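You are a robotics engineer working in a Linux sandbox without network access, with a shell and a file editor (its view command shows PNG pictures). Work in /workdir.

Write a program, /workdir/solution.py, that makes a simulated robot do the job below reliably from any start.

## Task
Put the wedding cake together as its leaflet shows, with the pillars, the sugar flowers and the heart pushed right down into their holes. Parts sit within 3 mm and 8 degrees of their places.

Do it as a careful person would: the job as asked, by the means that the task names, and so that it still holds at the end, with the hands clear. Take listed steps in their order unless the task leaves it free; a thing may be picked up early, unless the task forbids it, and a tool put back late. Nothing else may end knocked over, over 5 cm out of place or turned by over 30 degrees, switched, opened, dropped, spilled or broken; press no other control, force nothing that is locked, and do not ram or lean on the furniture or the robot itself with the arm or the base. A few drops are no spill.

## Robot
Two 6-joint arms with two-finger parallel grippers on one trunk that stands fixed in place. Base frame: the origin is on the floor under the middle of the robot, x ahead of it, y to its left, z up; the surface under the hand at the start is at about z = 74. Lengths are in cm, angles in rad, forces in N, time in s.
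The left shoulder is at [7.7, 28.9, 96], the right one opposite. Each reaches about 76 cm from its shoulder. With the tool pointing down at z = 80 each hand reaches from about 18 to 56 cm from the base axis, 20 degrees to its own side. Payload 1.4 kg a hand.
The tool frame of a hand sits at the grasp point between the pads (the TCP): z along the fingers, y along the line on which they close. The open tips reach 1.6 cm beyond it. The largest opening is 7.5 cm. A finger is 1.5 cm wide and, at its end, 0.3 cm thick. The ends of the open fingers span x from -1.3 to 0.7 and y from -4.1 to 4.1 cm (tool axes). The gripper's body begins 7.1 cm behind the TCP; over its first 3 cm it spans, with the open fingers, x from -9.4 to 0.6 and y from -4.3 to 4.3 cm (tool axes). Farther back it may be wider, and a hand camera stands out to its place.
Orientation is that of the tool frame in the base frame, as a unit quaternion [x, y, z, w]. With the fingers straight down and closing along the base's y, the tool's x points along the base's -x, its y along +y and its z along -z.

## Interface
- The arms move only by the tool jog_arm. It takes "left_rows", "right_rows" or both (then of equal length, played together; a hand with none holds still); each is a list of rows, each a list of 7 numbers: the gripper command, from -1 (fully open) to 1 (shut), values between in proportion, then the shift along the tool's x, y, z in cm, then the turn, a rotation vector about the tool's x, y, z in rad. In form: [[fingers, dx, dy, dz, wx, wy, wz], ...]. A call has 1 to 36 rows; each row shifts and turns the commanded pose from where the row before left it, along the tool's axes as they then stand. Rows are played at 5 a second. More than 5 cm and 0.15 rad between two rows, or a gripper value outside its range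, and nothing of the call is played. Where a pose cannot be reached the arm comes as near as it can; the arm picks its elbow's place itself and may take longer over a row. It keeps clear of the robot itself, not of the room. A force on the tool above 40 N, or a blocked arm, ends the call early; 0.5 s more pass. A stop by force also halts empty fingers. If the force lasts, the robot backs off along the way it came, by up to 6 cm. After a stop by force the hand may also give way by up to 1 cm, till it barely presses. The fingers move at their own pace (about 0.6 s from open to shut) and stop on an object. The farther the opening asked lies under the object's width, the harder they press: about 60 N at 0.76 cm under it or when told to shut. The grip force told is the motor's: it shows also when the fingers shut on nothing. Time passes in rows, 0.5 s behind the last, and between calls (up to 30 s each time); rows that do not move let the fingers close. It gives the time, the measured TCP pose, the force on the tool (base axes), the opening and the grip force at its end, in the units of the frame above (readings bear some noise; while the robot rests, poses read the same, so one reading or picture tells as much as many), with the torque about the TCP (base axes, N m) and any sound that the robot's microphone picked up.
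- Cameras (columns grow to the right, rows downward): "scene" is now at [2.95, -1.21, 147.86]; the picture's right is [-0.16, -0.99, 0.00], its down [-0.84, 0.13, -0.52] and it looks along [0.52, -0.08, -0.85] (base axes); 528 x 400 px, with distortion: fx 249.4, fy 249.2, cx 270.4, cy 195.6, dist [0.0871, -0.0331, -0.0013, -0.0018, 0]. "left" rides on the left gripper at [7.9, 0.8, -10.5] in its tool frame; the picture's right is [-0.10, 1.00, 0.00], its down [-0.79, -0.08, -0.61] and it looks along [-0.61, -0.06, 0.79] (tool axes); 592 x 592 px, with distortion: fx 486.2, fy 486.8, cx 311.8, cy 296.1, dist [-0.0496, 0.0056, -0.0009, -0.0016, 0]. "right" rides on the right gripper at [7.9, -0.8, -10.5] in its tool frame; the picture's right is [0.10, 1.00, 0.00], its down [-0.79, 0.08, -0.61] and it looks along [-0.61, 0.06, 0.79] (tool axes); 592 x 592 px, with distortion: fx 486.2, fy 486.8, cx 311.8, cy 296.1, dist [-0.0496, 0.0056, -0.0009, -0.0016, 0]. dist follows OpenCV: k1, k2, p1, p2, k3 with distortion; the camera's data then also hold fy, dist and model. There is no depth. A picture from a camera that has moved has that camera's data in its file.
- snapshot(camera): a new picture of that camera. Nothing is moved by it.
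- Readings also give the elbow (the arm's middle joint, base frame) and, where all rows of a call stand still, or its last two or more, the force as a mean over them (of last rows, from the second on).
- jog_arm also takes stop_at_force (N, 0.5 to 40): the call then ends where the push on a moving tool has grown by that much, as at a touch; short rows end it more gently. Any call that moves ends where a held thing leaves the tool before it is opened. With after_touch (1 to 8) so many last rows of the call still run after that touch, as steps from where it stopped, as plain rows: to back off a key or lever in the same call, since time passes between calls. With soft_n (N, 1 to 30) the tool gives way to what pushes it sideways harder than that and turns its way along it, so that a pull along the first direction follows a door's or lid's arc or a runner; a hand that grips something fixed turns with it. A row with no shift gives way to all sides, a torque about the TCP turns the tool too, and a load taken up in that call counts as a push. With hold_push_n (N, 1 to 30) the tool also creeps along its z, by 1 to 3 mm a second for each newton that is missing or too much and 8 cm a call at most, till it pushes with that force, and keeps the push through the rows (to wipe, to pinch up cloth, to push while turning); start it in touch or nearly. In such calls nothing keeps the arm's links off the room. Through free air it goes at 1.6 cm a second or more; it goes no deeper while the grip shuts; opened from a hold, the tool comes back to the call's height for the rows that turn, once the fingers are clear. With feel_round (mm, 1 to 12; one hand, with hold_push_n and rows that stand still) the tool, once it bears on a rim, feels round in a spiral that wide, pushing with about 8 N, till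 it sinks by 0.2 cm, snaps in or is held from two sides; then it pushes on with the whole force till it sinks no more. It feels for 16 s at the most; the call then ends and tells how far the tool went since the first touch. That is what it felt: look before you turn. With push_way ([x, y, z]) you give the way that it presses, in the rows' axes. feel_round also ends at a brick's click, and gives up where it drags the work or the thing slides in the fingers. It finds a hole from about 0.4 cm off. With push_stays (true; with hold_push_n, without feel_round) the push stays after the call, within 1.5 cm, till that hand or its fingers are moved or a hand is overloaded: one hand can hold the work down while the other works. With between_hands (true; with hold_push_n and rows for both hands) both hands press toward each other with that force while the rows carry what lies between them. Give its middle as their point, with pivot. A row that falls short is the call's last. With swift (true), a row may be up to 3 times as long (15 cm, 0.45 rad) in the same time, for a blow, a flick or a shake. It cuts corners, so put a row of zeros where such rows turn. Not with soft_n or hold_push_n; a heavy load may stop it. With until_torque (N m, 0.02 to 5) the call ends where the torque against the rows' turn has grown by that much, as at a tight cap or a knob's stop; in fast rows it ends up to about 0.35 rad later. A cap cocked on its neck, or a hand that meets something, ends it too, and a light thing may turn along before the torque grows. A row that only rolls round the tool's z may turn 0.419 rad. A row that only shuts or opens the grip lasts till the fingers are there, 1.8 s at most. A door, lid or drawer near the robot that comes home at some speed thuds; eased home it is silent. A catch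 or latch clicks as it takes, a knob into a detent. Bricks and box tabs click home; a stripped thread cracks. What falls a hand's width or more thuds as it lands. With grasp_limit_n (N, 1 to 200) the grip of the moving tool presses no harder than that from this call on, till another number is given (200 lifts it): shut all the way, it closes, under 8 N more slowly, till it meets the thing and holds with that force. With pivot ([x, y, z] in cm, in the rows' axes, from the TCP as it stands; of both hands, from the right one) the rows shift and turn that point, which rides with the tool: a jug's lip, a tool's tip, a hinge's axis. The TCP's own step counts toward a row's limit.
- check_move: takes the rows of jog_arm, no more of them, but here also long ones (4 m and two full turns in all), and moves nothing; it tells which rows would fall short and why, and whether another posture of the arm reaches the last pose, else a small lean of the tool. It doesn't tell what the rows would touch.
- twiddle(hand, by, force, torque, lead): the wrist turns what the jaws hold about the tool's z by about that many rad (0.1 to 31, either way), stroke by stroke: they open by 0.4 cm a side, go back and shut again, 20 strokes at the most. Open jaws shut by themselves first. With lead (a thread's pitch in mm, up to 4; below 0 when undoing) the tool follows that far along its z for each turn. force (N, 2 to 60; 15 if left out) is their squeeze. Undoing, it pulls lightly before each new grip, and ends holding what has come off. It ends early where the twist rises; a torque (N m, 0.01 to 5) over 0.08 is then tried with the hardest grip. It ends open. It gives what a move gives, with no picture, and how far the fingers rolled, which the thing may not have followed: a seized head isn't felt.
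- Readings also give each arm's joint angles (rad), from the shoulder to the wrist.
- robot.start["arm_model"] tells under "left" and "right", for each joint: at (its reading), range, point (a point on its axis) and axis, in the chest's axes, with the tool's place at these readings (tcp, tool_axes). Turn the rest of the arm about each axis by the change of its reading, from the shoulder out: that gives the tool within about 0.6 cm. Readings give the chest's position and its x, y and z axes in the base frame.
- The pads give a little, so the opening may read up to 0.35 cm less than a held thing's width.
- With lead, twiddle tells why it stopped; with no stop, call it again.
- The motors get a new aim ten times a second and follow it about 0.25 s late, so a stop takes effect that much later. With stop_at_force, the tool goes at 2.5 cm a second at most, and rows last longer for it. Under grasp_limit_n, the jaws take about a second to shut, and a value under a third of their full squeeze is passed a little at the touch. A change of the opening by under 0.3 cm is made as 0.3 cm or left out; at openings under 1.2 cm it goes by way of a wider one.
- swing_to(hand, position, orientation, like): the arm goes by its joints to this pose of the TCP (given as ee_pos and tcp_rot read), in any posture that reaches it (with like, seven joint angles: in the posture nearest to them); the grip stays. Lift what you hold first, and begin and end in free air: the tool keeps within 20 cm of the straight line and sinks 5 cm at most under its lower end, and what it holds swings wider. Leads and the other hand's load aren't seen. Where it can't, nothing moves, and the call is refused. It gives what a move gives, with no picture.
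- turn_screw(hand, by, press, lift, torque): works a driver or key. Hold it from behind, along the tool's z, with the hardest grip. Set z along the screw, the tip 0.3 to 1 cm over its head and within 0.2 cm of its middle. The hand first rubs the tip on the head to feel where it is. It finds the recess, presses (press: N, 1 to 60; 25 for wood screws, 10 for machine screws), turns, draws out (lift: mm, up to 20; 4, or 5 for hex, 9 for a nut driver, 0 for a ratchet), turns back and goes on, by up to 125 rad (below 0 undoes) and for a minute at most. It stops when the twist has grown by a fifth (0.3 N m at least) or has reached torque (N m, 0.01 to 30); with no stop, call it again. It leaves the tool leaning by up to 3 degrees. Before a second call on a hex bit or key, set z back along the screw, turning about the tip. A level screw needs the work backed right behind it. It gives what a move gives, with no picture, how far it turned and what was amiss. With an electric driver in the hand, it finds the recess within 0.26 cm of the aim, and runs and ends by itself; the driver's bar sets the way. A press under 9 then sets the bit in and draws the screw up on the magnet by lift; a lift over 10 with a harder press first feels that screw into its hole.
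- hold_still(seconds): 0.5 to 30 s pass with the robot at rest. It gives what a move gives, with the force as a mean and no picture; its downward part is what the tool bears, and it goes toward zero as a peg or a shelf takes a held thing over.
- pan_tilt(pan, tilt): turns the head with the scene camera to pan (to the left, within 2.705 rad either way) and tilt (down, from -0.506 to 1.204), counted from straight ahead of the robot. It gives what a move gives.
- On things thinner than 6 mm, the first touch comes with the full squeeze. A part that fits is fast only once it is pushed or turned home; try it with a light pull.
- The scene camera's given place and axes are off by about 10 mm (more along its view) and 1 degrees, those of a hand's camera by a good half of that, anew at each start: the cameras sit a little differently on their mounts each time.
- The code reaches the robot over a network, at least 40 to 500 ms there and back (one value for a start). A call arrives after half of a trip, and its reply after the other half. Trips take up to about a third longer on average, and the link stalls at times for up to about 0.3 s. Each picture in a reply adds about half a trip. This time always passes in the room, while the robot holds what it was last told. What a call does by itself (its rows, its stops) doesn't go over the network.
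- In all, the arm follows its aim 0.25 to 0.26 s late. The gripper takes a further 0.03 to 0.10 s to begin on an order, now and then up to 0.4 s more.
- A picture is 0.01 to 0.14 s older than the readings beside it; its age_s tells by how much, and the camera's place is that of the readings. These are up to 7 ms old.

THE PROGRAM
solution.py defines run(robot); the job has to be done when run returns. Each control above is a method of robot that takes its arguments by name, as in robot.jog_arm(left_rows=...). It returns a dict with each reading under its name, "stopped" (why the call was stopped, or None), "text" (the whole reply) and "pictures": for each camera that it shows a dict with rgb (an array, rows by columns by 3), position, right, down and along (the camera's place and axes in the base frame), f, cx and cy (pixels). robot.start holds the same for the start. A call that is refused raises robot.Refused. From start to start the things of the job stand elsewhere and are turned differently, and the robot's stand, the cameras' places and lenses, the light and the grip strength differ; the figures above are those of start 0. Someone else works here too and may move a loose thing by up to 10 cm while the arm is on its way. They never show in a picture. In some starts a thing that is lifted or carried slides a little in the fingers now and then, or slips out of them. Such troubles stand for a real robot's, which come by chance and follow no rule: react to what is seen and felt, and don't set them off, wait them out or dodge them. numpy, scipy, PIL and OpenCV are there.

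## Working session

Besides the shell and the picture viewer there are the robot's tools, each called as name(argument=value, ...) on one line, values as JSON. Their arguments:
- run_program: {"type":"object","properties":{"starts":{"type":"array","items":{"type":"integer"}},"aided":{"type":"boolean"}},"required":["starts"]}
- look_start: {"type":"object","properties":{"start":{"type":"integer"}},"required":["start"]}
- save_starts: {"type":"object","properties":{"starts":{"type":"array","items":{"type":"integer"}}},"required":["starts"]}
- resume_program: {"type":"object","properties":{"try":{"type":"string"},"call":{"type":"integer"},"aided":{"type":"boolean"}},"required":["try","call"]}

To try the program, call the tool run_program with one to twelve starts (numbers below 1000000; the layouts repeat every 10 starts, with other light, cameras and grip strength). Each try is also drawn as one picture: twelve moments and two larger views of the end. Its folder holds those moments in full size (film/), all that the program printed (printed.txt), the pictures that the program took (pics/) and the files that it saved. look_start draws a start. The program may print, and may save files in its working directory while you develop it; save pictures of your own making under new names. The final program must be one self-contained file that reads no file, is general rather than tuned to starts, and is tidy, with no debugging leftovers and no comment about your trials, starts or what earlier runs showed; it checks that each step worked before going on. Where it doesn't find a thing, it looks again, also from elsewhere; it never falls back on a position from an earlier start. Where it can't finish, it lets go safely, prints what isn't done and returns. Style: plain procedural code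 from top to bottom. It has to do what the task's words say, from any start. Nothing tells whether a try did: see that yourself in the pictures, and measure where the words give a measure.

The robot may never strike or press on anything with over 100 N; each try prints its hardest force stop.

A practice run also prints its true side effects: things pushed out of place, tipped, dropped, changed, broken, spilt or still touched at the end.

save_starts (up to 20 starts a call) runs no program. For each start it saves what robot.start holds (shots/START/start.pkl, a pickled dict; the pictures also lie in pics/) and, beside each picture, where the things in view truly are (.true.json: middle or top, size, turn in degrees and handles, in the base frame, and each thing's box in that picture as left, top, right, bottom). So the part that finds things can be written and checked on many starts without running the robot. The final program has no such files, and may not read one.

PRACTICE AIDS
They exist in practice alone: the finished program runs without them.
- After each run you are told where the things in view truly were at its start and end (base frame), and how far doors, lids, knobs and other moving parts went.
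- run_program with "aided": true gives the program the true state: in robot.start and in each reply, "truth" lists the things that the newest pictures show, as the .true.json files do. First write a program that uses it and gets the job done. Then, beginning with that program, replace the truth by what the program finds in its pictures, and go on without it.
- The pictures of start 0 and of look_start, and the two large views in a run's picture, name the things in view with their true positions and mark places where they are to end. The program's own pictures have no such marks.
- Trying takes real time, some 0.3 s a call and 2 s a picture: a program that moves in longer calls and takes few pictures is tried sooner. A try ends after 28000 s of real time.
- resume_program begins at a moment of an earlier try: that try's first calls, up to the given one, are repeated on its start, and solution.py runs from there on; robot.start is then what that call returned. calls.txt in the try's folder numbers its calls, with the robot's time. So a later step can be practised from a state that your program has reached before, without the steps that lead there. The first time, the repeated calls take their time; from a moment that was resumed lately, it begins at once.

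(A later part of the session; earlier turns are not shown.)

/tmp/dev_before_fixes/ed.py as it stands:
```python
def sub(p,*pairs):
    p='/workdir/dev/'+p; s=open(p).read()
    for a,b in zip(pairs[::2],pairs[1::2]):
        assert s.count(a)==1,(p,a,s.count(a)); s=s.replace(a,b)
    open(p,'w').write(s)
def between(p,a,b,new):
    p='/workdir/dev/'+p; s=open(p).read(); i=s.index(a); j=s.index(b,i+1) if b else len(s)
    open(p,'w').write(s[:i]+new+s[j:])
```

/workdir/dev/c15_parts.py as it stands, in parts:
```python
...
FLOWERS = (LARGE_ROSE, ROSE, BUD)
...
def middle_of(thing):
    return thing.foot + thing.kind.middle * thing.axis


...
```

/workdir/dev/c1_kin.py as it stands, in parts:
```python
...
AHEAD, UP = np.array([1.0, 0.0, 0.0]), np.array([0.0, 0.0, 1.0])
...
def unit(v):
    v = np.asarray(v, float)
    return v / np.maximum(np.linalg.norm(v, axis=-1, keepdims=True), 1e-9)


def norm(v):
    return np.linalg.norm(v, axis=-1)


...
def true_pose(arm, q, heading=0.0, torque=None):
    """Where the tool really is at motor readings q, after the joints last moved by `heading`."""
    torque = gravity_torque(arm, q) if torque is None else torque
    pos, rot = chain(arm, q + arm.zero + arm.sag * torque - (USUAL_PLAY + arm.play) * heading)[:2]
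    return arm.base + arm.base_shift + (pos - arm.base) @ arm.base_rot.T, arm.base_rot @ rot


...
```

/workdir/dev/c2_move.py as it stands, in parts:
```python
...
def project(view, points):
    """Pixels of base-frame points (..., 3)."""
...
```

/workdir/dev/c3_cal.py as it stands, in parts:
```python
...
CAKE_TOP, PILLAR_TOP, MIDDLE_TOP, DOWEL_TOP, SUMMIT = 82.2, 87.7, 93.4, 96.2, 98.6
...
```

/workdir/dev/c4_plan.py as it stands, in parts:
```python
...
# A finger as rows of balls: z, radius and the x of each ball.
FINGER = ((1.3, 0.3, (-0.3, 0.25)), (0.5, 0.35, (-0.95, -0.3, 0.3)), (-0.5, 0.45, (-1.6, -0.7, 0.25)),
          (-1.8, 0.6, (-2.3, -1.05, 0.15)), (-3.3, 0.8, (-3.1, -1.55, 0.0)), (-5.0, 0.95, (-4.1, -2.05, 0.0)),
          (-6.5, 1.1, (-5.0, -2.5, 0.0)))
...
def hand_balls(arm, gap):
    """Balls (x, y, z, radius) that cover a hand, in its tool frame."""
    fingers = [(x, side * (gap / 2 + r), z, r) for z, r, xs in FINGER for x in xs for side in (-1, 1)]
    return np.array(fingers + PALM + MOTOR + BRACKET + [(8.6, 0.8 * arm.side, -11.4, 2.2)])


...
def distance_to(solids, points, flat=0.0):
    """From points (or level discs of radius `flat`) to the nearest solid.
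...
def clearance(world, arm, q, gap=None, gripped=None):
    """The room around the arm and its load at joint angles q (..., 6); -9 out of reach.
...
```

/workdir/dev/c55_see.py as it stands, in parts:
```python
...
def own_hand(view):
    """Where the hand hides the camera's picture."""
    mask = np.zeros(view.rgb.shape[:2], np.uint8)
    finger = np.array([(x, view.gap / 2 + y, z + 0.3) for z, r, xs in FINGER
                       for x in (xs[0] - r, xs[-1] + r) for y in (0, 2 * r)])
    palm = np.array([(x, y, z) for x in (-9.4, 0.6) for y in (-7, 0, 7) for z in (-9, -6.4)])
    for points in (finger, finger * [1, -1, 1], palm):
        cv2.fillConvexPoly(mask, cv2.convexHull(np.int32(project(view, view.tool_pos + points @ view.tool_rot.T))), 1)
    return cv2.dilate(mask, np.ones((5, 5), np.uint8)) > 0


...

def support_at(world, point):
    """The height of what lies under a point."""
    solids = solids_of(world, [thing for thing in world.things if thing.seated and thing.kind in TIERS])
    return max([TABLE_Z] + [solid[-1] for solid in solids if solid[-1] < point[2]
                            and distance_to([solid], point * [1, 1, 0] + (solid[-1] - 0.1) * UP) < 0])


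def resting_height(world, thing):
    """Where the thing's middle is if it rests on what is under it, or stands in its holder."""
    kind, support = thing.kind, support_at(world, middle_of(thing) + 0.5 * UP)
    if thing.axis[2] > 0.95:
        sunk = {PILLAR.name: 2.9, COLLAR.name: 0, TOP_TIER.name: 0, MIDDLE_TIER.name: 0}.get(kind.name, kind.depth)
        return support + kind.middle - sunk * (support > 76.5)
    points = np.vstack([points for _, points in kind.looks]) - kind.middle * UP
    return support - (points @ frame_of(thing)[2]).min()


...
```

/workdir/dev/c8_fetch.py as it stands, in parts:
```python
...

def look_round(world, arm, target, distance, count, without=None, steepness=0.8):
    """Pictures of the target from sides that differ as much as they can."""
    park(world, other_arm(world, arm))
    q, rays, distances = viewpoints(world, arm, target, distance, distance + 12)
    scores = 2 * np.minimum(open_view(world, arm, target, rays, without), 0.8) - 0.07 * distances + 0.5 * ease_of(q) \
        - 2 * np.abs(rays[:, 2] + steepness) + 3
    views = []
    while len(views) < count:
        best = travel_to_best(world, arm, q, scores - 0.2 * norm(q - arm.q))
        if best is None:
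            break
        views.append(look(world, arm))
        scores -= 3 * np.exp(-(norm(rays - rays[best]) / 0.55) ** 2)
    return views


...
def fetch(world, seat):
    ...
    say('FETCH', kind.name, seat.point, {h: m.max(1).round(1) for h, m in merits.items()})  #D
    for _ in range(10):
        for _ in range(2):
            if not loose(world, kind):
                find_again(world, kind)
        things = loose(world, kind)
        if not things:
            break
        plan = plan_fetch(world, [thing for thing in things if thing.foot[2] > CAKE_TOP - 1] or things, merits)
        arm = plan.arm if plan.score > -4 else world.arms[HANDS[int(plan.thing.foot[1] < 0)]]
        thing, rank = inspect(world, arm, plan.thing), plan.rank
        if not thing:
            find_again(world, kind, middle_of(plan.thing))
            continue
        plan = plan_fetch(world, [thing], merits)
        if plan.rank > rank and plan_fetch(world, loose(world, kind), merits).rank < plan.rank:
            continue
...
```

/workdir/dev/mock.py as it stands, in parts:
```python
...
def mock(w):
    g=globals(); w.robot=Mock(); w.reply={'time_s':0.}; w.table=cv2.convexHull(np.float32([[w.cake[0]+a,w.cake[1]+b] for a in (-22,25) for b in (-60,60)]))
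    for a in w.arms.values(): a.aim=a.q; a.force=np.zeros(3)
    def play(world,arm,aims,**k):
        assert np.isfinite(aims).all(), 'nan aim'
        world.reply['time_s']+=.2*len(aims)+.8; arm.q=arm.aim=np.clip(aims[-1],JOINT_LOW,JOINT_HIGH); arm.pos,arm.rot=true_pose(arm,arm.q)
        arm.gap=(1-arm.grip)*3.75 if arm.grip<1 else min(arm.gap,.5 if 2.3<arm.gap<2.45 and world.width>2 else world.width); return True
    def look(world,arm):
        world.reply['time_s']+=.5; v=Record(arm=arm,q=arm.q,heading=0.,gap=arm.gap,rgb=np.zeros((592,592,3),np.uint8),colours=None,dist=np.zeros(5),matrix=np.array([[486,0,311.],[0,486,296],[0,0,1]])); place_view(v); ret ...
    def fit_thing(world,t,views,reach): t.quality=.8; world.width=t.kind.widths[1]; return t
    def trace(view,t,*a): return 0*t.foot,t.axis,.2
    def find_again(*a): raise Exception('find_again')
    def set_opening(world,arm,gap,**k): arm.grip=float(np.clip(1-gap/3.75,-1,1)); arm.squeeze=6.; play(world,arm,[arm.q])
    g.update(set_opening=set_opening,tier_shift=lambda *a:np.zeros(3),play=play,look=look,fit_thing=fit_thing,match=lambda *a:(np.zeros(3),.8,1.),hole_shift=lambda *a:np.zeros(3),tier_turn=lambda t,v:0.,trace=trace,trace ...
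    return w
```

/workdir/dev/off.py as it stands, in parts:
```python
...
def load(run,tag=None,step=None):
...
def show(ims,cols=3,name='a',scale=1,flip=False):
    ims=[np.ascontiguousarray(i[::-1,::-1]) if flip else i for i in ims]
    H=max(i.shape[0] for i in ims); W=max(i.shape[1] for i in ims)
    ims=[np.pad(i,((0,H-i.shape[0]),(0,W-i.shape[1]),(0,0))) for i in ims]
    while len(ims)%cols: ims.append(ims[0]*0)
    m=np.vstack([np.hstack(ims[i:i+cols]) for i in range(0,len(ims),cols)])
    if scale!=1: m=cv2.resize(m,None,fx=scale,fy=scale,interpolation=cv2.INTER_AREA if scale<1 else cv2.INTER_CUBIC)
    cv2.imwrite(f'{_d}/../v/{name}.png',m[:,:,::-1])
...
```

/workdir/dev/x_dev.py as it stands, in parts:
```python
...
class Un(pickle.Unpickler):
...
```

```bash
cd /workdir; dev/o <<'E'
G,N=pickle.load(open('runs/065_start75/glides.pkl','rb'))
d,off=Un(open('runs/065_start75/w11.pkl','rb')).load(); w=Record(**d)
for n in N:
    if n[-1] in (10,11):
        a=w.arms[n[0]]; p,r=true_pose(a,n[1])
        if p[2]<79: print(n[-1],n[0],'q',n[1],'want',n[2]*100,'got',n[3]*100,'p',p,'z',r[:,2],'x',r[:,0],'clear',clearance(w,a,n[1][None],2.7))
print(w.fixtures['block'],w.fixtures['rack'])
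for t in w.things:
    if not t.seated: print(t.kind.name,t.foot)
E
grep -h 'lay down' runs/059_*/log.txt runs/065_*/log.txt runs/052_*/log.txt | awk '{print $(NF-2),$(NF-1),$NF}' | tr '\n' ' '
```

```text
10 right q [ 0.7   0.2   2.29  0.36 -0.35 -0.96] want [ 0.    3.72  0.   -1.71 -0.    0.  ] got [ 0.18  3.78 -0.05 -2.13  0.1   0.18] p [ 25.45 -11.79  77.45] z [-0.07  0.42 -0.9 ] x [ 0.16 -0.89 -0.43] clear [0.87]
10 right q [ 0.32  0.35  2.45  0.24 -0.43  1.78] want [ 0.    4.67  0.   -6.   -3.46  0.  ] got [-0.97  0.27 -0.08 -0.2  -0.74 -0.5 ] p [ 24.16 -12.98  76.7 ] z [-0.08  0.44 -0.9 ] x [-0.14  0.88  0.44] clear [0.75]
10 right q [ 0.31  0.35  2.45  0.24 -0.44  1.77] want [ 0.    5.15  0.   -6.   -3.94  0.  ] got [-0.99  0.21  0.22 -0.45 -1.94 -0.47] p [ 24.3  -13.05  76.74] z [-0.08  0.44 -0.89] x [-0.14  0.88  0.45] clear [0.74]
10 right q [ 0.3   0.35  2.45  0.24 -0.46  1.77] want [ 0.    5.97  0.   -6.   -3.59  0.  ] got [-1.2   0.25  0.01 -0.03 -2.14 -0.73] p [ 24.32 -13.    76.91] z [-0.08  0.46 -0.88] x [-0.13  0.87  0.47] clear [0.72]
10 right q [ 0.29  0.35  2.45  0.24 -0.48  1.76] want [ 0.    6.    0.   -6.   -3.39  0.  ] got [-0.98 -0.    0.    0.07 -2.26 -0.91] p [ 24.37 -12.97  77.12] z [-0.08  0.48 -0.87] x [-0.13  0.86  0.49] clear [0.71]
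10 left q [-1.11  1.03  0.9   1.18  0.17  0.3 ] want [0.   0.   0.   0.6  0.46 0.  ] got [-0.12 -0.12 -0.45  1.21  0.5  -0.07] p [ 24.03 -12.16  76.52] z [-0.09 -0.15 -0.98] x [-0.12  0.98 -0.14] clear [0.74]
10 left q [-1.11  1.02  0.9   1.19  0.17  0.3 ] want [ 0.    0.5   0.   -0.49 -0.37  0.  ] got [-0.06  1.14 -0.48  0.15 -0.32  0.17] p [ 23.85 -12.11  76.7 ] z [-0.09 -0.15 -0.98] x [-0.12  0.98 -0.13] clear [0.82]
10 left q [-1.11  1.04  0.89  1.19  0.17  0.3 ] want [ 0.   -0.38  0.   -0.   -0.    0.  ] got [ 0.16 -0.13  0.23 -0.27 -0.07 -0.01] p [ 23.84 -12.01  76.3 ] z [-0.09 -0.14 -0.99] x [-0.12  0.98 -0.13] clear [0.51]
10 left q [-1.11  1.03  0.89  1.19  0.17  0.3 ] want [ 0.   -0.36  0.   -0.    0.    0.  ] got [ 0.24 -0.06  0.11 -0.04  0.   -0.04] p [ 23.92 -11.99  76.3 ] z [-0.09 -0.14 -0.99] x [-0.12  0.98 -0.13] clear [0.51]
10 left q [-0.1   0.37  2.15  0.65 -0.58 -1.52] want [ 0.    1.71  0.   -1.16 -0.    0.  ] got [ 0.03  0.74 -0.16 -1.03 -0.19  0.02] p [32.19 32.82 76.76] z [ 0.1   0.56 -0.82] x [-0.14 -0.81 -0.57] clear [0.75]
10 left q [-0.1   0.38  2.15  0.63 -0.58 -1.52] want [ 0.    1.05  0.    0.   -0.    0.  ] got [-0.07  0.04 -0.07  0.07  0.   -0.09] p [32.36 32.83 76.62] z [ 0.1   0.56 -0.82] x [-0.14 -0.81 -0.57] clear [0.68]
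10 left q [-0.1   0.38  2.15  0.64 -0.58 -1.52] want [ 0.    1.07  0.    0.   -0.    0.  ] got [-0.    0.01  0.05 -0.16  0.    0.32] p [32.37 32.81 76.62] z [ 0.11  0.56 -0.82] x [-0.14 -0.81 -0.57] clear [0.69]
10 left q [ 0.6   0.88  1.62  1.17  0.57 -0.75] want [ 0.    0.66  0.   -1.04  0.9   0.  ] got [ 0.24  0.03 -0.01  0.03  0.14 -0.  ] p [32.18 34.82 76.37] z [-0.03 -0.65 -0.76] x [-0.12 -0.76  0.64] clear [0.74]
10 left q [ 0.6   0.88  1.62  1.17  0.57 -0.75] want [ 0.    0.86  0.   -1.02  1.2   0.  ] got [ 0.05  0.34 -0.58  0.77 -0.05 -0.41] p [32.17 34.87 76.38] z [-0.02 -0.65 -0.76] x [-0.12 -0.76  0.64] clear [0.73]
10 left q [ 0.6   0.89  1.62  1.18  0.57 -0.75] want [ 0.    0.9   0.   -1.16  1.27  0.  ] got [-0.01  0.39 -0.44  0.5   0.15 -0.12] p [32.2  34.9  76.41] z [-0.03 -0.65 -0.76] x [-0.11 -0.75  0.65] clear [0.74]
10 left q [ 0.6   0.89  1.61  1.18  0.57 -0.75] want [ 0.    0.83  0.   -1.09  1.07  0.  ] got [ 0.21  0.44 -0.87  1.14  0.23  0.05] p [32.22 34.89 76.4 ] z [-0.03 -0.65 -0.76] x [-0.1  -0.75  0.65] clear [0.73]
11 right q [-0.7   0.88  1.18  1.01  0.11  0.46] want [0.   0.   0.   0.66 0.   0.  ] got [ 0.01  0.   -0.03  1.66 -0.2  -0.06] p [ 38.11 -56.36  76.46] z [-0.05 -0.07 -1.  ] x [-0.44  0.9  -0.04] clear [-0.1]
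11 right q [-0.7   0.88  1.18  1.03  0.11  0.46] want [ 0.    0.29  0.   -1.23  0.    0.  ] got [ 0.05  0.89 -0.46 -0.85  0.15  0.02] p [ 37.84 -56.08  76.54] z [-0.06 -0.05 -1.  ] x [-0.44  0.9  -0.02] clear [-0.09]
11 right q [-0.7   0.89  1.18  1.02  0.11  0.46] want [ 0.   -0.44  0.   -0.    0.    0.  ] got [-0.01 -1.    0.27 -0.28  0.08  0.09] p [ 37.98 -56.21  76.24] z [-0.06 -0.06 -1.  ] x [-0.44  0.9  -0.03] clear [-0.08]
11 right q [ 1.13  0.99  1.03  0.84  0.42 -2.01] want [ 0.   2.8  0.  -0.  -0.   0. ] got [ 0.08  1.92 -3.27  2.42 -0.22  0.13] p [39.64 13.4  78.4 ] z [ 0.43  0.01 -0.9 ] x [ 0.9  -0.    0.43] clear [0.73]
11 right q [ 1.13  1.01  1.    0.86  0.42 -2.01] want [ 0.    2.28  0.    1.   -0.    0.  ] got [ 0.15  0.54 -1.52  2.26 -0.11  0.22] p [39.67 13.62 78.18] z [ 0.42  0.   -0.91] x [0.91 0.   0.42] clear [0.68]
11 right q [ 1.13  1.02  0.99  0.89  0.42 -2.01] want [0.  2.5 0.  0.  0.  0. ] got [ 0.16  0.77 -1.33  1.01 -0.44 -0.1 ] p [39.56 13.6  78.19] z [ 0.42 -0.01 -0.91] x [0.91 0.   0.42] clear [0.71]
11 right q [ 1.02  1.17  0.72  1.06  0.31 -1.93] want [0.   0.32 0.   1.34 0.   0.  ] got [-0.08  0.83 -1.5   1.87 -0.08  0.32] p [43.69 11.84 76.05] z [ 0.3  -0.04 -0.95] x [ 0.94 -0.15  0.31] clear [0.35]
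11 right q [ 1.02  1.18  0.7   1.08  0.31 -1.93] want [ 0.    0.    0.    0.91 -0.    0.  ] got [ 0.06  0.22 -0.64  0.88 -0.04 -0.09] p [43.65 11.7  75.94] z [ 0.3  -0.05 -0.95] x [ 0.94 -0.15  0.3 ] clear [0.3]
11 right q [ 1.02  1.18  0.7   1.09  0.31 -1.93] want [0.   0.   0.   0.71 0.   0.  ] got [ 0.14 -0.26  0.42  0.31  0.01  0.01] p [43.59 11.69 75.96] z [ 0.29 -0.06 -0.95] x [ 0.94 -0.15  0.3 ] clear [0.32]
11 right q [ 1.03  1.18  0.7   1.09  0.31 -1.93] want [ 0.    0.48  0.   -0.    0.65  0.  ] got [ 0.09 -0.01 -0.29 -0.06  0.75 -0.01] p [43.46 11.62 75.97] z [ 0.29 -0.06 -0.95] x [ 0.94 -0.15  0.3 ] clear [0.32]
11 right q [ 0.91  1.37  0.42  0.42 -0.09 -0.04] want [ 0.    0.86  0.   -1.32  0.    0.  ] got [-0.08  2.9  -3.54 -3.05  0.09  0.02] p [48.44 23.85 76.29] z [ 0.38  0.66 -0.64] x [-0.32 -0.56 -0.76] clear [0.35]
11 left q [-0.21  0.95  1.14  1.12 -0.18  1.44] want [ 0.    0.    0.   -1.28 -0.    0.  ] got [-0.27 -0.01  0.18 -0.64 -0.36 -0.24] p [50.26 27.84 76.21] z [ 0.05  0.19 -0.98] x [0.1  0.98 0.2 ] clear [0.29]
11 left q [-0.21  0.95  1.14  1.11 -0.18  1.43] want [ 0.    0.    0.   -0.87 -0.47  0.  ] got [-0.01  0.03 -0.2  -0.19 -0.51  0.16] p [50.34 27.75 76.2 ] z [ 0.05  0.2  -0.98] x [0.1  0.97 0.2 ] clear [0.29]
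11 left q [-0.21  0.95  1.14  1.11 -0.18  1.44] want [ 0.    0.46  0.   -0.79  0.    0.  ] got [-0.05  0.12  0.25 -0.91 -0.08 -0.15] p [50.46 27.8  76.26] z [ 0.06  0.2  -0.98] x [0.1  0.97 0.2 ] clear [0.3]
11 left q [0.53 0.45 2.19 0.58 0.88 1.54] want [ 0.    1.81  0.   -3.01  1.26  0.  ] got [ 0.21  2.56 -0.26 -2.17  1.61  0.47] p [31.53 34.11 76.36] z [ 0.37 -0.66 -0.65] x [-0.33  0.56 -0.76] clear [0.42]
[(np.float64(33.68251289233548), np.float64(-32.74300803328177), np.float64(1.3322676295501878e-15), 8.5, 10.5, 0, 77.2)] [(np.float64(33.68251289233548), np.float64(24.05699196671904), np.float64(1.3322676295501878e-15), 9.0, 3.0, 0, 77.4)]
top tier [30.8  12.98 73.96]
heart [ 39.31 -35.38  75.57]
rose [ 39.58 -59.67  75.33]
middle tier [59.05 17.56 73.97]
rosebud [ 26.35 -49.14  74.  ]
rosebud [ 31.21 -15.47  73.95]
rosebud [ 45.17 -32.83  73.99]
rose [ 25.03 -36.96  74.  ]
[-.15 -.02 .11] [-.18 -.20 -.00] [.25 .41 .62] [.26 -.01 .80] [.18 -.04 -.09] [.13 -.02 .46] [.08 -.14 .79] [.10 .18 .02] [.10 .21 .05] [.10 .22 .31] [.49 -.04 .98] [.22 .17 .05] [.11 .24 .13] [.09 .27 .19] [-.01 .08 .01] [.07 -.04 .11] [.14 -.00 -.00] [.23 -.09 .24] [.10 .63 1.18] [.50 .53 .27] [-.17 -.09 -.10] [.09 -.05 .08] [-.01 -.00 .07] [-.18 .02 .10] [.13 .05 .20] [.27 .15 .23] [.08 -.06 .86] [.14 .33 .32] [-.16 -.03 .08] [.05 .04 .08] [.38 .15 .34] [-.00 -.04 .62] [.10 .07 .29] [-.01 -.09 -.01] [.06 .06 .25] [.11 .05 .02] [-.05 .15 .32] [.18 .15 .33] [.49 -.25 1.30] [-.10 .86 2.46] [.04 .09 .15] [.38 -.55 2.01] [.27 .14 .38] [.29 .17 .10] [-.29 -.04 -.05] [.04 .08 -.01] [.06 .46 .47] [.16 .23 .34] [.15 .01 .05] [.09 .05 .03] [-.31 -.12 -.25] [-.10 -.11 -.15] [.14 .03 .16] [.33 .41 1.13] [-.17 .06 -.22] [-.10 -.13 .10] [.08 .04 -.00] [.31 .47 1.36] [-.12 -.10 .17] [-.10 -.23 .22] [-.29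 -.03 .87] [-.12 -.15 -.07] [.10 -.05 -.05] [-.08 -.14 -.02] [.23 .14 .52] [.37 .35 .59] [-.15 -.02 -.24] [.12 .06 .22] [.15 -.22 1.30] [.11 .06 .21] [.32 .43 .40] [.51 .13 .30] [.25 .22 .16] [.02 .11 .21] [.12 .02 .35] 
```

```bash
cd /workdir; dev/o <<'E'
V=load('065_start75','inspect last lifted',[10])
ims=[]
for i,v in enumerate(V): 
    if 6<=i<=14: 
        im=v.rgb.copy(); cv2.putText(im,'%d %s'%(i,v.tag),(3,25),0,.9,(255,255,0),2)
        for a in (-1,1):
            for b in (-1,1): cv2.circle(im,tuple(map(int,project(v,np.array([33.68+8.5*a,-32.74+10.5*b,77.2])))),6,(0,255,0),2)
        ims.append(im)
show(ims[:9],3,scale=.6)
E
ls runs/065_start75/film
```

```text
00_0s.png
01_60s.png
02_112s.png
03_203s.png
04_324s.png
05_504s.png
06_735s.png
07_907s.png
08_1121s.png
09_1465s.png
10_1807s.png
11_2138s.png
```

View /workdir/v/a.png

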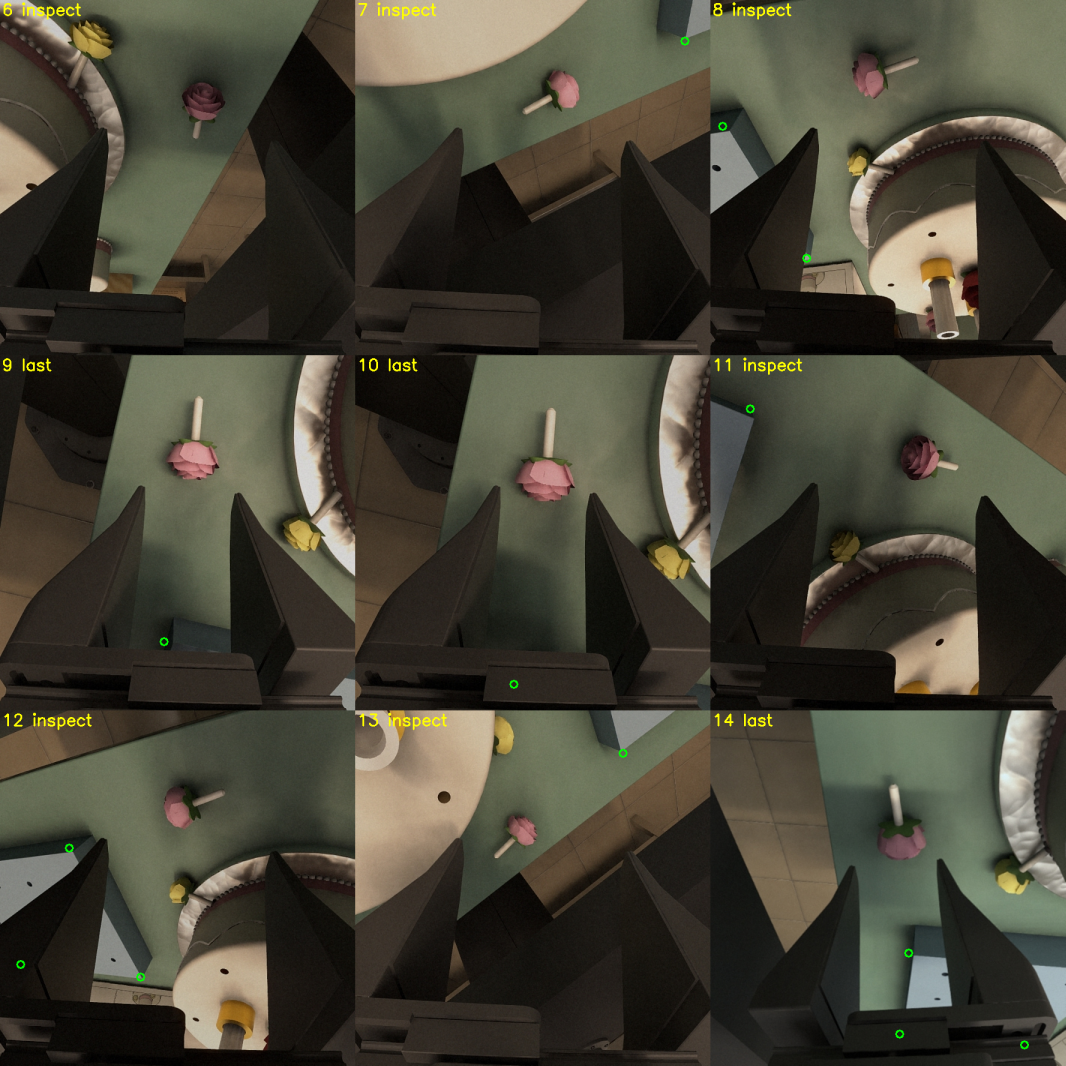

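```bash
cd /workdir; dev/o <<'E'
C=[]
for run in ('065_start76','065_start78','065_start84'):
    V=load(run,'sight')
    for a,b in zip(V,V[1:]):
        if a.hand!=b.hand and a.step==b.step and norm(a.tool_pos-a.guess[1])<10:
            P=a.tool_pos+np.array([[-9.4,0,-7.1],[-5,0,-5],[0,0,0],[-9.4,0,-10]])@a.tool_rot.T
            p=project(b,P); d=(P-b.pos)@b.rot[:,2]
            side=abs(unit(P[1]-b.pos)@a.tool_rot[:,1])
            if d.min()>8 and p.min()>15 and p[:,0].max()<580 and p[:,1].max()<420 and not own_hand(b)[int(p[0,1]),int(p[0,0])]: C.append((side,run,a,b,np.sign(unit(P[1]-b.pos)@a.tool_rot[:,1])))
C.sort(key=lambda c:-c[0]); ims=[]; seen=set()
for s,run,a,b,sg in C:
    if (run,a.step) in seen: continue
    seen.add((run,a.step))
    im=np.uint8(255*(b.rgb/255)**.45); im=cv2.resize(im,None,fx=1.5,fy=1.5)
    for x,y,z,r in hand_balls(a.arm,a.gap):
        P=a.tool_pos+a.tool_rot@[x,y,z]; d=(P-b.pos)@b.rot[:,2]
        if d>5 and y*sg<=0: cv2.circle(im,tuple(np.int32(1.5*project(b,P))),int(1.5*486*r/d),(0,255,0),1)
    for x,z in ((-8,-4.6),(-9.4,-5.3),(-5,-3.4)): cv2.circle(im,tuple(np.int32(1.5*project(b,a.tool_pos+a.tool_rot@[x,0,z]))),4,(255,0,0),-1)
    ims.append(im[:660]); print(run,a.step,s,sg,a.gap)
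    if len(ims)==4: break
show(ims,2,scale=.8)
E
```

```text
065_start76 7 0.9566593808625965 1.0 2.62
065_start84 5 0.9437682707022563 1.0 2.55
065_start78 6 0.9003848818110041 1.0 2.58
065_start76 9 0.7896488316688222 1.0 2.72
```

View /workdir/v/a.png

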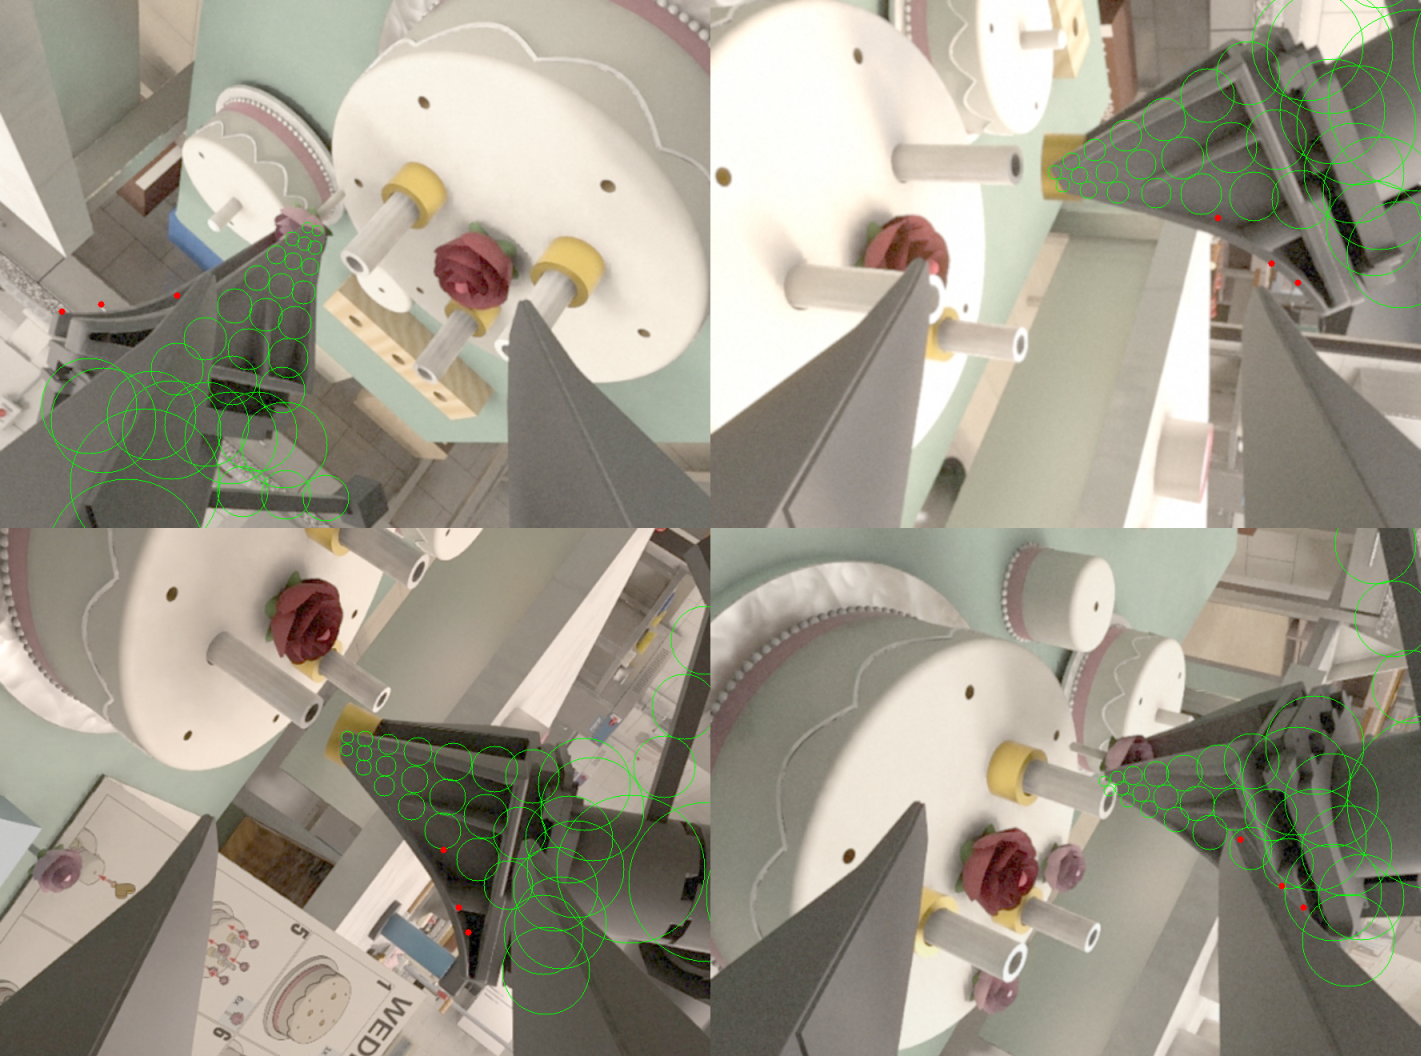

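```bash
cd /workdir; dev/o <<'E'
C=[]
for run in ('065_start76','065_start78','065_start84','065_start77','059_start71','059_start72','059_start73'):
    V=load(run,'sight')
    for a,b in zip(V,V[1:]):
        if a.hand!=b.hand and a.step==b.step and norm(a.tool_pos-a.guess[1])<10:
            P=a.tool_pos+np.array([[-9.4,0,-6],[-5,0,-5],[0,0,0]])@a.tool_rot.T
            p=project(b,P); d=(P-b.pos)@b.rot[:,2]
            u=unit(P[1]-b.pos)@a.tool_rot
            if d.min()>8 and p.min()>10 and p[:,0].max()<585 and p[:,1].max()<450 and not own_hand(b)[int(p[0,1]),int(p[0,0])]: C.append((u,run,a,b))
ims=[]
def pane(c,plane):
    u,run,a,b=c; s,t=np.meshgrid(np.arange(-13,4,.04),np.arange(-11,3,.04))
    if plane==0: L=np.stack([s,0*s-np.sign(u[1])*(a.gap/2+.4),t],-1)
    else: L=np.stack([np.interp(t,(-6.5,-5.3,-3.4,1.6),(-10,-9,-5,-.5)),s+4.5,t],-1)
    p=np.float32(project(b,a.tool_pos+L@a.tool_rot.T)); im=cv2.remap(np.uint8(255*(b.rgb/255)**.45),p[...,0],p[...,1],cv2.INTER_LINEAR)
    for x in range(-12,4,2):
        for z in range(-10,3,2): cv2.circle(im,(int((x+13+.5*plane-.0)/.04) if plane==0 else int((x+4-4.5+13)/.04),int((z+11)/.04)),2,(255,0,0) if (x+4*plane) and z else (255,255,0),-1)
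    cv2.putText(im,'%s %s g%.1f'%(a.hand,u.round(1),a.gap),(3,340),0,.5,(0,255,255),1); print(run,a.step,u,a.gap); return im
for sg in (1,-1):
    seen=set()
    for c in sorted(C,key=lambda c:-sg*c[0][1]):
        if (c[1],c[2].step) in seen: continue
        seen.add((c[1],c[2].step)); ims.append(pane(c,0))
        if len(seen)==3: break
seen=set()
for c in sorted(C,key=lambda c:-c[0][0]):
    if (c[1],c[2].step) in seen: continue
    seen.add((c[1],c[2].step)); ims.append(pane(c,1))
    if len(seen)==3: break
show(ims,3)
E
```

```text
065_start84 11 [-0.    1.    0.02] 2.7
059_start72 12 [0.03 1.   0.05] 2.76
059_start72 15 [0.04 0.99 0.1 ] 2.24
059_start72 0 [ 0.07 -1.    0.02] 3.88
065_start77 0 [ 0.07 -1.    0.01] 3.7
065_start77 7 [-0.05 -1.    0.06] 2.66
065_start78 6 [ 0.53  0.76 -0.38] 2.58
065_start76 16 [ 0.53  0.17 -0.83] 2.24
059_start71 14 [ 0.51  0.75 -0.43] 4.53
```

View /workdir/v/a.png

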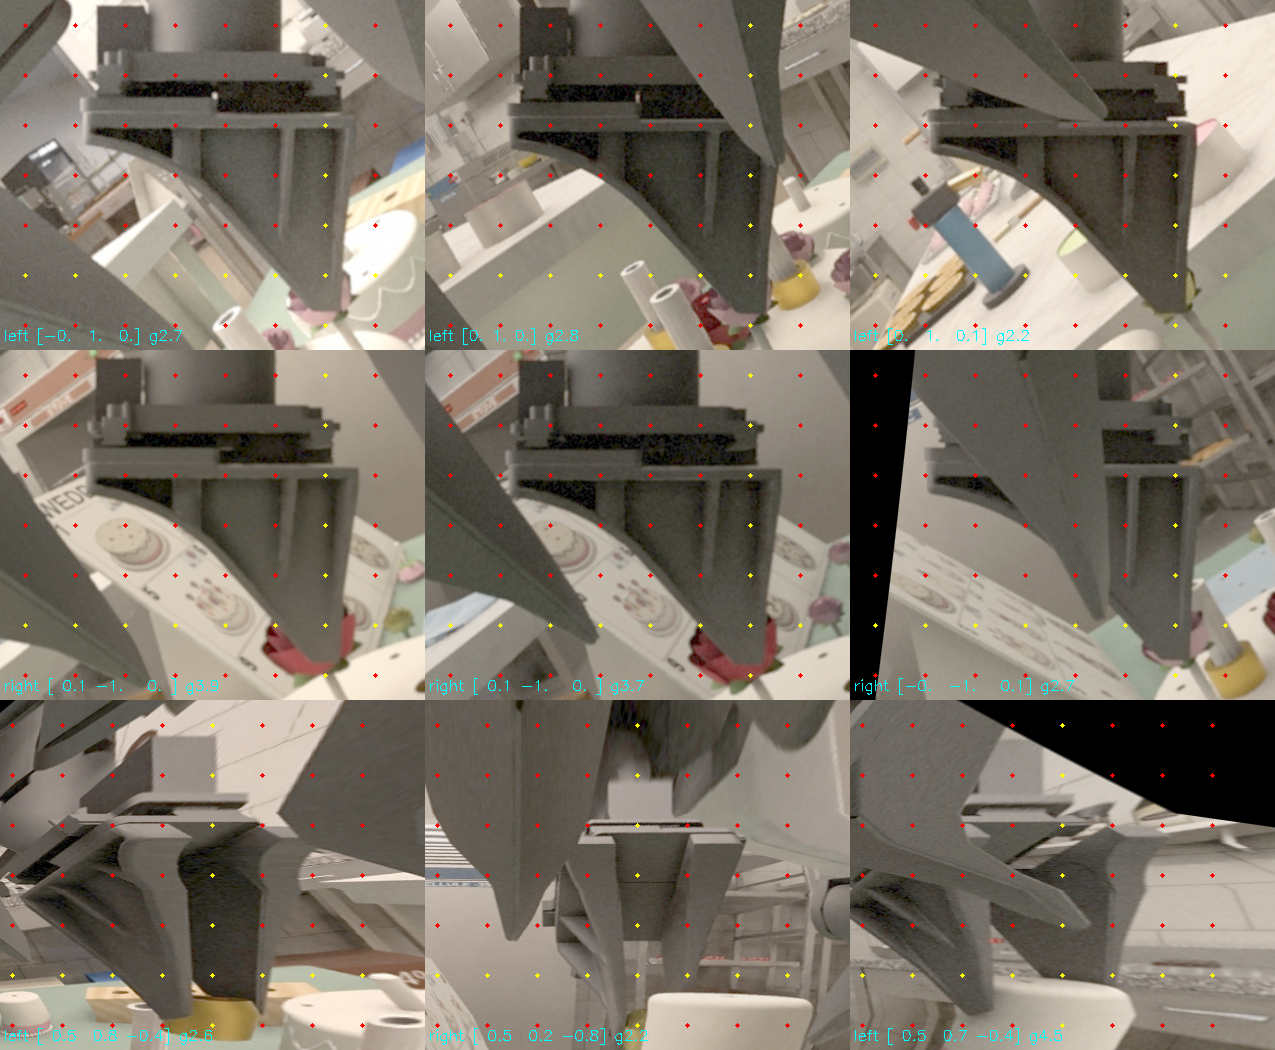

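```bash
cd /workdir; W=175 dev/st 065_start78 0 '' 22; grep -n -B7 -A5 'force' runs/065_start84/log.txt | cut -c1-175
```

```text
=== CHECKPOINT 0 call 127 t 219.60 cpu 16.53
  inspect left (large rose [28.16 4.32 75.96] [.85 .53 .02] 0.00 0.72) was [31.55 6.25 75.99] 
  plan 1.64 0 left t 244.90
  last look [.12 .06 .05] 0.75 1.00
  last look [-.03 .00 -.02] 0.76 1.00
  at grip [-.03 .03 .63] [-2.40 2.70 4.30]
  not reached
  inspect right (large rose [28.18 4.23 75.80] [.85 .53 .07] 0.00 0.69) was [31.52 6.42 76.05] 
  plan 0.14 0 left t 290.00
  last look [.26 .23 .03] 0.75 1.00
  last look [-.07 -.10 -.00] 0.77 1.00
!! jog_arm 306.40 stopped in row 3 (left hand): the force on the tool passed its limit at 40 N (the readings ['stopped in row 3 (left hand): the force on the tool passed its l
  at grip [.54 .74 2.13] [-1.60 1.70 1.50]
  not reached
  inspect right (large rose [28.21 4.33 75.76] [.87 .49 .08] 0.00 0.70) was [31.62 6.40 76.09] 
  plan 4.54 1 right1 t 333.70
  last look [-.10 .02 -.07] 0.73 1.00
  last look [.05 .02 .06] 0.72 1.00
  at grip [-.11 .02 .12] [-.50 -2.40 .00]
  lifted gap 3.80 34.80 lean 1.75 pinch [-.20 -.00 1.18] 
  lay down (large rose [34.38 15.10 74.61] [.71 .60 .36] 0.70 0.00) score 4.80 tilt 65.00 n 27 [.13 .05 .20]
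  inspect left (large rose [34.57 15.05 74.27] [.60 .66 .45] 0.00 0.71) was [37.13 17.41 76.00] 
627-  at grip [.06 .03 .04] [3.70 -.50 .10]
628-  lifted gap 4.08 30.70 lean 0.17 pinch [-.22 -.00 .95] 
629-  lay down (heart [43.59 -10.91 74.55] [-.50 .87 .00] 2.09 0.00) score 1.17 tilt 60.00 n 30 [-.00 -.04 .62]
630-  inspect right (heart [37.74 -7.96 74.56] [1.00 .00 .00] 0.00 0.31) was [41.49 -7.27 74.55] 
631-  plan 2.52 2 right2 t 2238.40
632-  last look [-.08 .28 -.04] 0.44 1.00
633-  last look [-.04 .04 -.04] 0.63 1.00
634:!! jog_arm 2249.60 stopped in row 3 (right hand): the force on the tool passed its limit at 40 N (the reading ['stopped in row 3 (right hand): the force on the tool passed
635-  at grip [1.19 .84 1.18] [-.20 .00 1.00]
636-  not reached
637-  inspect left (heart [44.27 -10.41 74.53] [-.66 .75 .00] 2.29 0.50) was [41.81 -7.64 74.48] 
638-  plan 0.17 0 right t 2273.20
639-  last look [-.06 .14 .04] 0.85 1.00
```

```bash
cd /workdir; grep -n 'FINGER\b\|support_at' dev/c*.py; python3 - <<'E'
exec(open('/workdir/dev/ed.py').read())
between('c4_plan.py','FINGER = (','PALM =','''FINGER = ((1.3, 0.3, (-0.85, -0.3, 0.3)), (0.5, 0.35, (-1.3, -0.5, 0.3)), (-0.5, 0.45, (-1.9, -0.85, 0.25)),
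          (-1.8, 0.6, (-2.8, -1.35, 0.15)), (-3.3, 0.8, (-3.95, -1.95, 0.0)), (-5.0, 0.95, (-5.8, -2.9, 0.0)),
          (-5.7, 1.0, (-7.3,)), (-6.3, 1.1, (-8.6, -4.4, -2.0, 0.0)))
''')
sub('c55_see.py','''    finger = np.array([(x, view.gap / 2 + y, z + 0.3) for z, r, xs in FINGER
                       for x in (xs[0] - r, xs[-1] + r) for y in (0, 2 * r)])
''','''    finger = np.array([(x, view.gap / 2 + y, z) for z, xs, thickness in ((1.6, (-0.8, 0.6), 0.6), (-6.2, (-6.3, 1.1), 2.2))
                       for x in xs for y in (0, thickness)])
''','''def support_at(world, point):
    """The height of what lies under a point."""
''','''def support_at(world, point, reach=0.0):
    """The height of what lies under a point, or within reach of it."""
''','''(solid[-1] - 0.1) * UP) < 0])''','''(solid[-1] - 0.1) * UP) < reach])''',
'''    kind, support = thing.kind, support_at(world, middle_of(thing) + 0.5 * UP)
    if thing.axis[2] > 0.95:
''','''    kind, standing = thing.kind, thing.axis[2] > 0.95
    support = support_at(world, middle_of(thing) + 0.5 * UP, 0.55 * kind.spot[1] * (standing and kind in FLOWERS))
    if standing:
''')
sub('c8_fetch.py','''def look_round(''','''def at_risk(world, thing):
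    """Whether a loose part lies on the cake or on the edge of the flower block, from where it may fall."""
    beside_block = distance_to([(*world.fixtures["block"][0][:-1], 999)], middle_of(thing) + 200 * UP)
    return thing.foot[2] > CAKE_TOP - 1 or abs(beside_block) < 0.6 * thing.kind.spot[1]


def look_round(''','[thing for thing in things if thing.foot[2] > CAKE_TOP - 1] or things','[thing for thing in things if at_risk(world, thing)] or things')
s=open('/workdir/dev/mock.py').read()
s=s.replace("g.update(","g.update(shows_ribbon=lambda *a:True,")
open('/workdir/dev/mock.py','w').write(s)
E
./mk dev/e35.py; timeout 575 python3 dev/mk10.py 2>&1 | tail -20
```

```text
dev/c4_plan.py:6:FINGER = ((1.3, 0.3, (-0.3, 0.25)), (0.5, 0.35, (-0.95, -0.3, 0.3)), (-0.5, 0.45, (-1.6, -0.7, 0.25)),
dev/c4_plan.py:17:    fingers = [(x, side * (gap / 2 + r), z, r) for z, r, xs in FINGER for x in xs for side in (-1, 1)]
dev/c55_see.py:14:    finger = np.array([(x, view.gap / 2 + y, z + 0.3) for z, r, xs in FINGER
dev/c55_see.py:82:def support_at(world, point):
dev/c55_see.py:91:    kind, support = thing.kind, support_at(world, middle_of(thing) + 0.5 * UP)
dev/c5_grasp.py:66:    return 1.5 + max(support_at(world, grip_point(thing) + UP) - thing.foot[2], 0)
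0 0r2r(3.6,3.9) 1l(3.3) 2l(4.2) 3l(4.0) 4r(3.4) 5l(3.5) 6r(3.6) 7r(2.9) 8r(3.5) 9r1l(4.6,3.6) 10r1r(4.0,3.3) 11r1l(2.8,3.4) 12l1l(2.6,3.6) 13l(3.8) 14l(4.0) 15l1l(5.1,2.8) 16r1r(5.1,2.6) 17r(2.8) 18r(4.0) t 1536 cpu 66
1 0r1l(2.4,4.0) 1l(4.2) 2l(4.3) 3l(4.3) 4l(3.8) 5l(3.6) 6r(3.7) 7l(3.8) 8r(3.8) 9l(1.6) 10r1r(2.8,3.0) 11r2sr(2.8,3.2) 12r2sl(2.7,3.4) 13l(3.8) 14l(4.3) 15l(2.9) 16r(2.3) 17l(3.4) 18r(3.9) t 1407 cpu 66
2 0r(4.3) 1l(4.0) 2l(4.3) 3l(4.1) 4r(3.8) 5l(3.8) 6r(3.7) 7l(3.8) 8r(3.8) 9r(3.8) 10r(3.6) 11r1r(5.1,3.7) 12r1l(3.8,3.6) 13l(3.8) 14l(4.2) 15ll(3.0,1.5) 16r(2.9) 17r(3.6) 18r(4.2) t 1336 cpu 60
3 0r(2.4) 1l(3.9) 2l(4.3) 3l(4.1) 4r(3.7) 5l(3.6) 6l(3.4) 7r(3.8) 8r(3.8) 9r(3.8) 10r(3.5) 11r(3.3) 12r1l(3.7,3.5) 13l(3.9) 14r(4.2) 15l(2.9) 16r(2.9) 17r(2.8) 18r(4.2) t 1264 cpu 54
4 0r(2.8) 1l(3.3) 2l(4.2) 3l(4.0) 4l(2.6) 5l(3.6) 6l(3.2) 7l(3.4) 8r(3.4) 9r(2.3) 10r1r(3.9,3.5) 11r1r(3.7,3.3) 12r2r(2.8,3.3) 13l(3.7) 14r(4.0) 15l1l(5.1,2.4) 16r1r(5.1,2.6) 17r2sl(2.9,3.3) 18r1r1r1r1r1r1r1r1r1r1!FAIL(5.1,3.7,3.7,3.7,3.7,3.7,3.7,3.7,3.7,3.7) t 1803 cpu 65
5 0r1r(4.3,3.6) 1r(4.1) 2l(4.3) 3l(4.1) 4l(3.6) 5l(3.0) 6l1r(3.7,3.7) 7r(3.8) 8r(3.6) 9r(2.4) 10r1r(5.1,3.2) 11r1r(5.1,3.2) 12r1l(3.8,3.4) 13l(3.8) 14r(4.3) 15r(3.0) 16r(3.3) 17r(3.5) 18l(3.9) t 1460 cpu 89
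6 0l(2.7) 1l(4.2) 2l(4.3) 3l(4.3) 4l(3.6) 5l(3.7) 6l(3.5) 7l(3.8) 8l(3.4) 9r(3.2) 10r(3.1) 11r(2.3) 12r1l(5.0,3.5) 13l(3.8) 14l(4.3) 15l(2.8) 16r(2.7) 17r(3.4) 18r(3.6) t 1288 cpu 59
7 0r(4.3) 1l(3.5) 2l(4.1) 3l(3.8) 4r(3.6) 5r(3.6) 6l(3.2) 7r(3.8) 8r(3.9) 9r(3.8) 10r(3.8) 11r(3.8) 12r2r(2.2,3.6) 13l(3.6) 14r(4.3) 15l1l(5.1,2.8) 16r1r(5.1,2.7) 17r(3.6) 18r(4.1) t 1342 cpu 64
8 0r1l(4.7,4.2) 1l(4.1) 2l(4.3) 3l(4.2) 4r(3.6) 5l(3.7) 6l(3.5) 7r(3.6) 8r(3.8) 9r(3.8) 10r(3.8) 11r(3.6) 12r(2.4) 13l(3.8) 14l(4.3) 15l(3.0) 16r(2.9) 17r(3.6) 18r(4.1) t 1295 cpu 56
9 0r(4.3) 1l(4.1) 2l(4.3) 3l(4.1) 4r(3.6) 5l(3.7) 6l(3.5) 7l(3.9) 8r(3.9) 9r(3.8) 10r(3.7) 11r(3.7) 12r1l(2.9,3.6) 13l(3.9) 14l(4.2) 15l(2.8) 16r(3.0) 17r1r(4.3,3.2) 18r(4.1) t 1325 cpu 68
```

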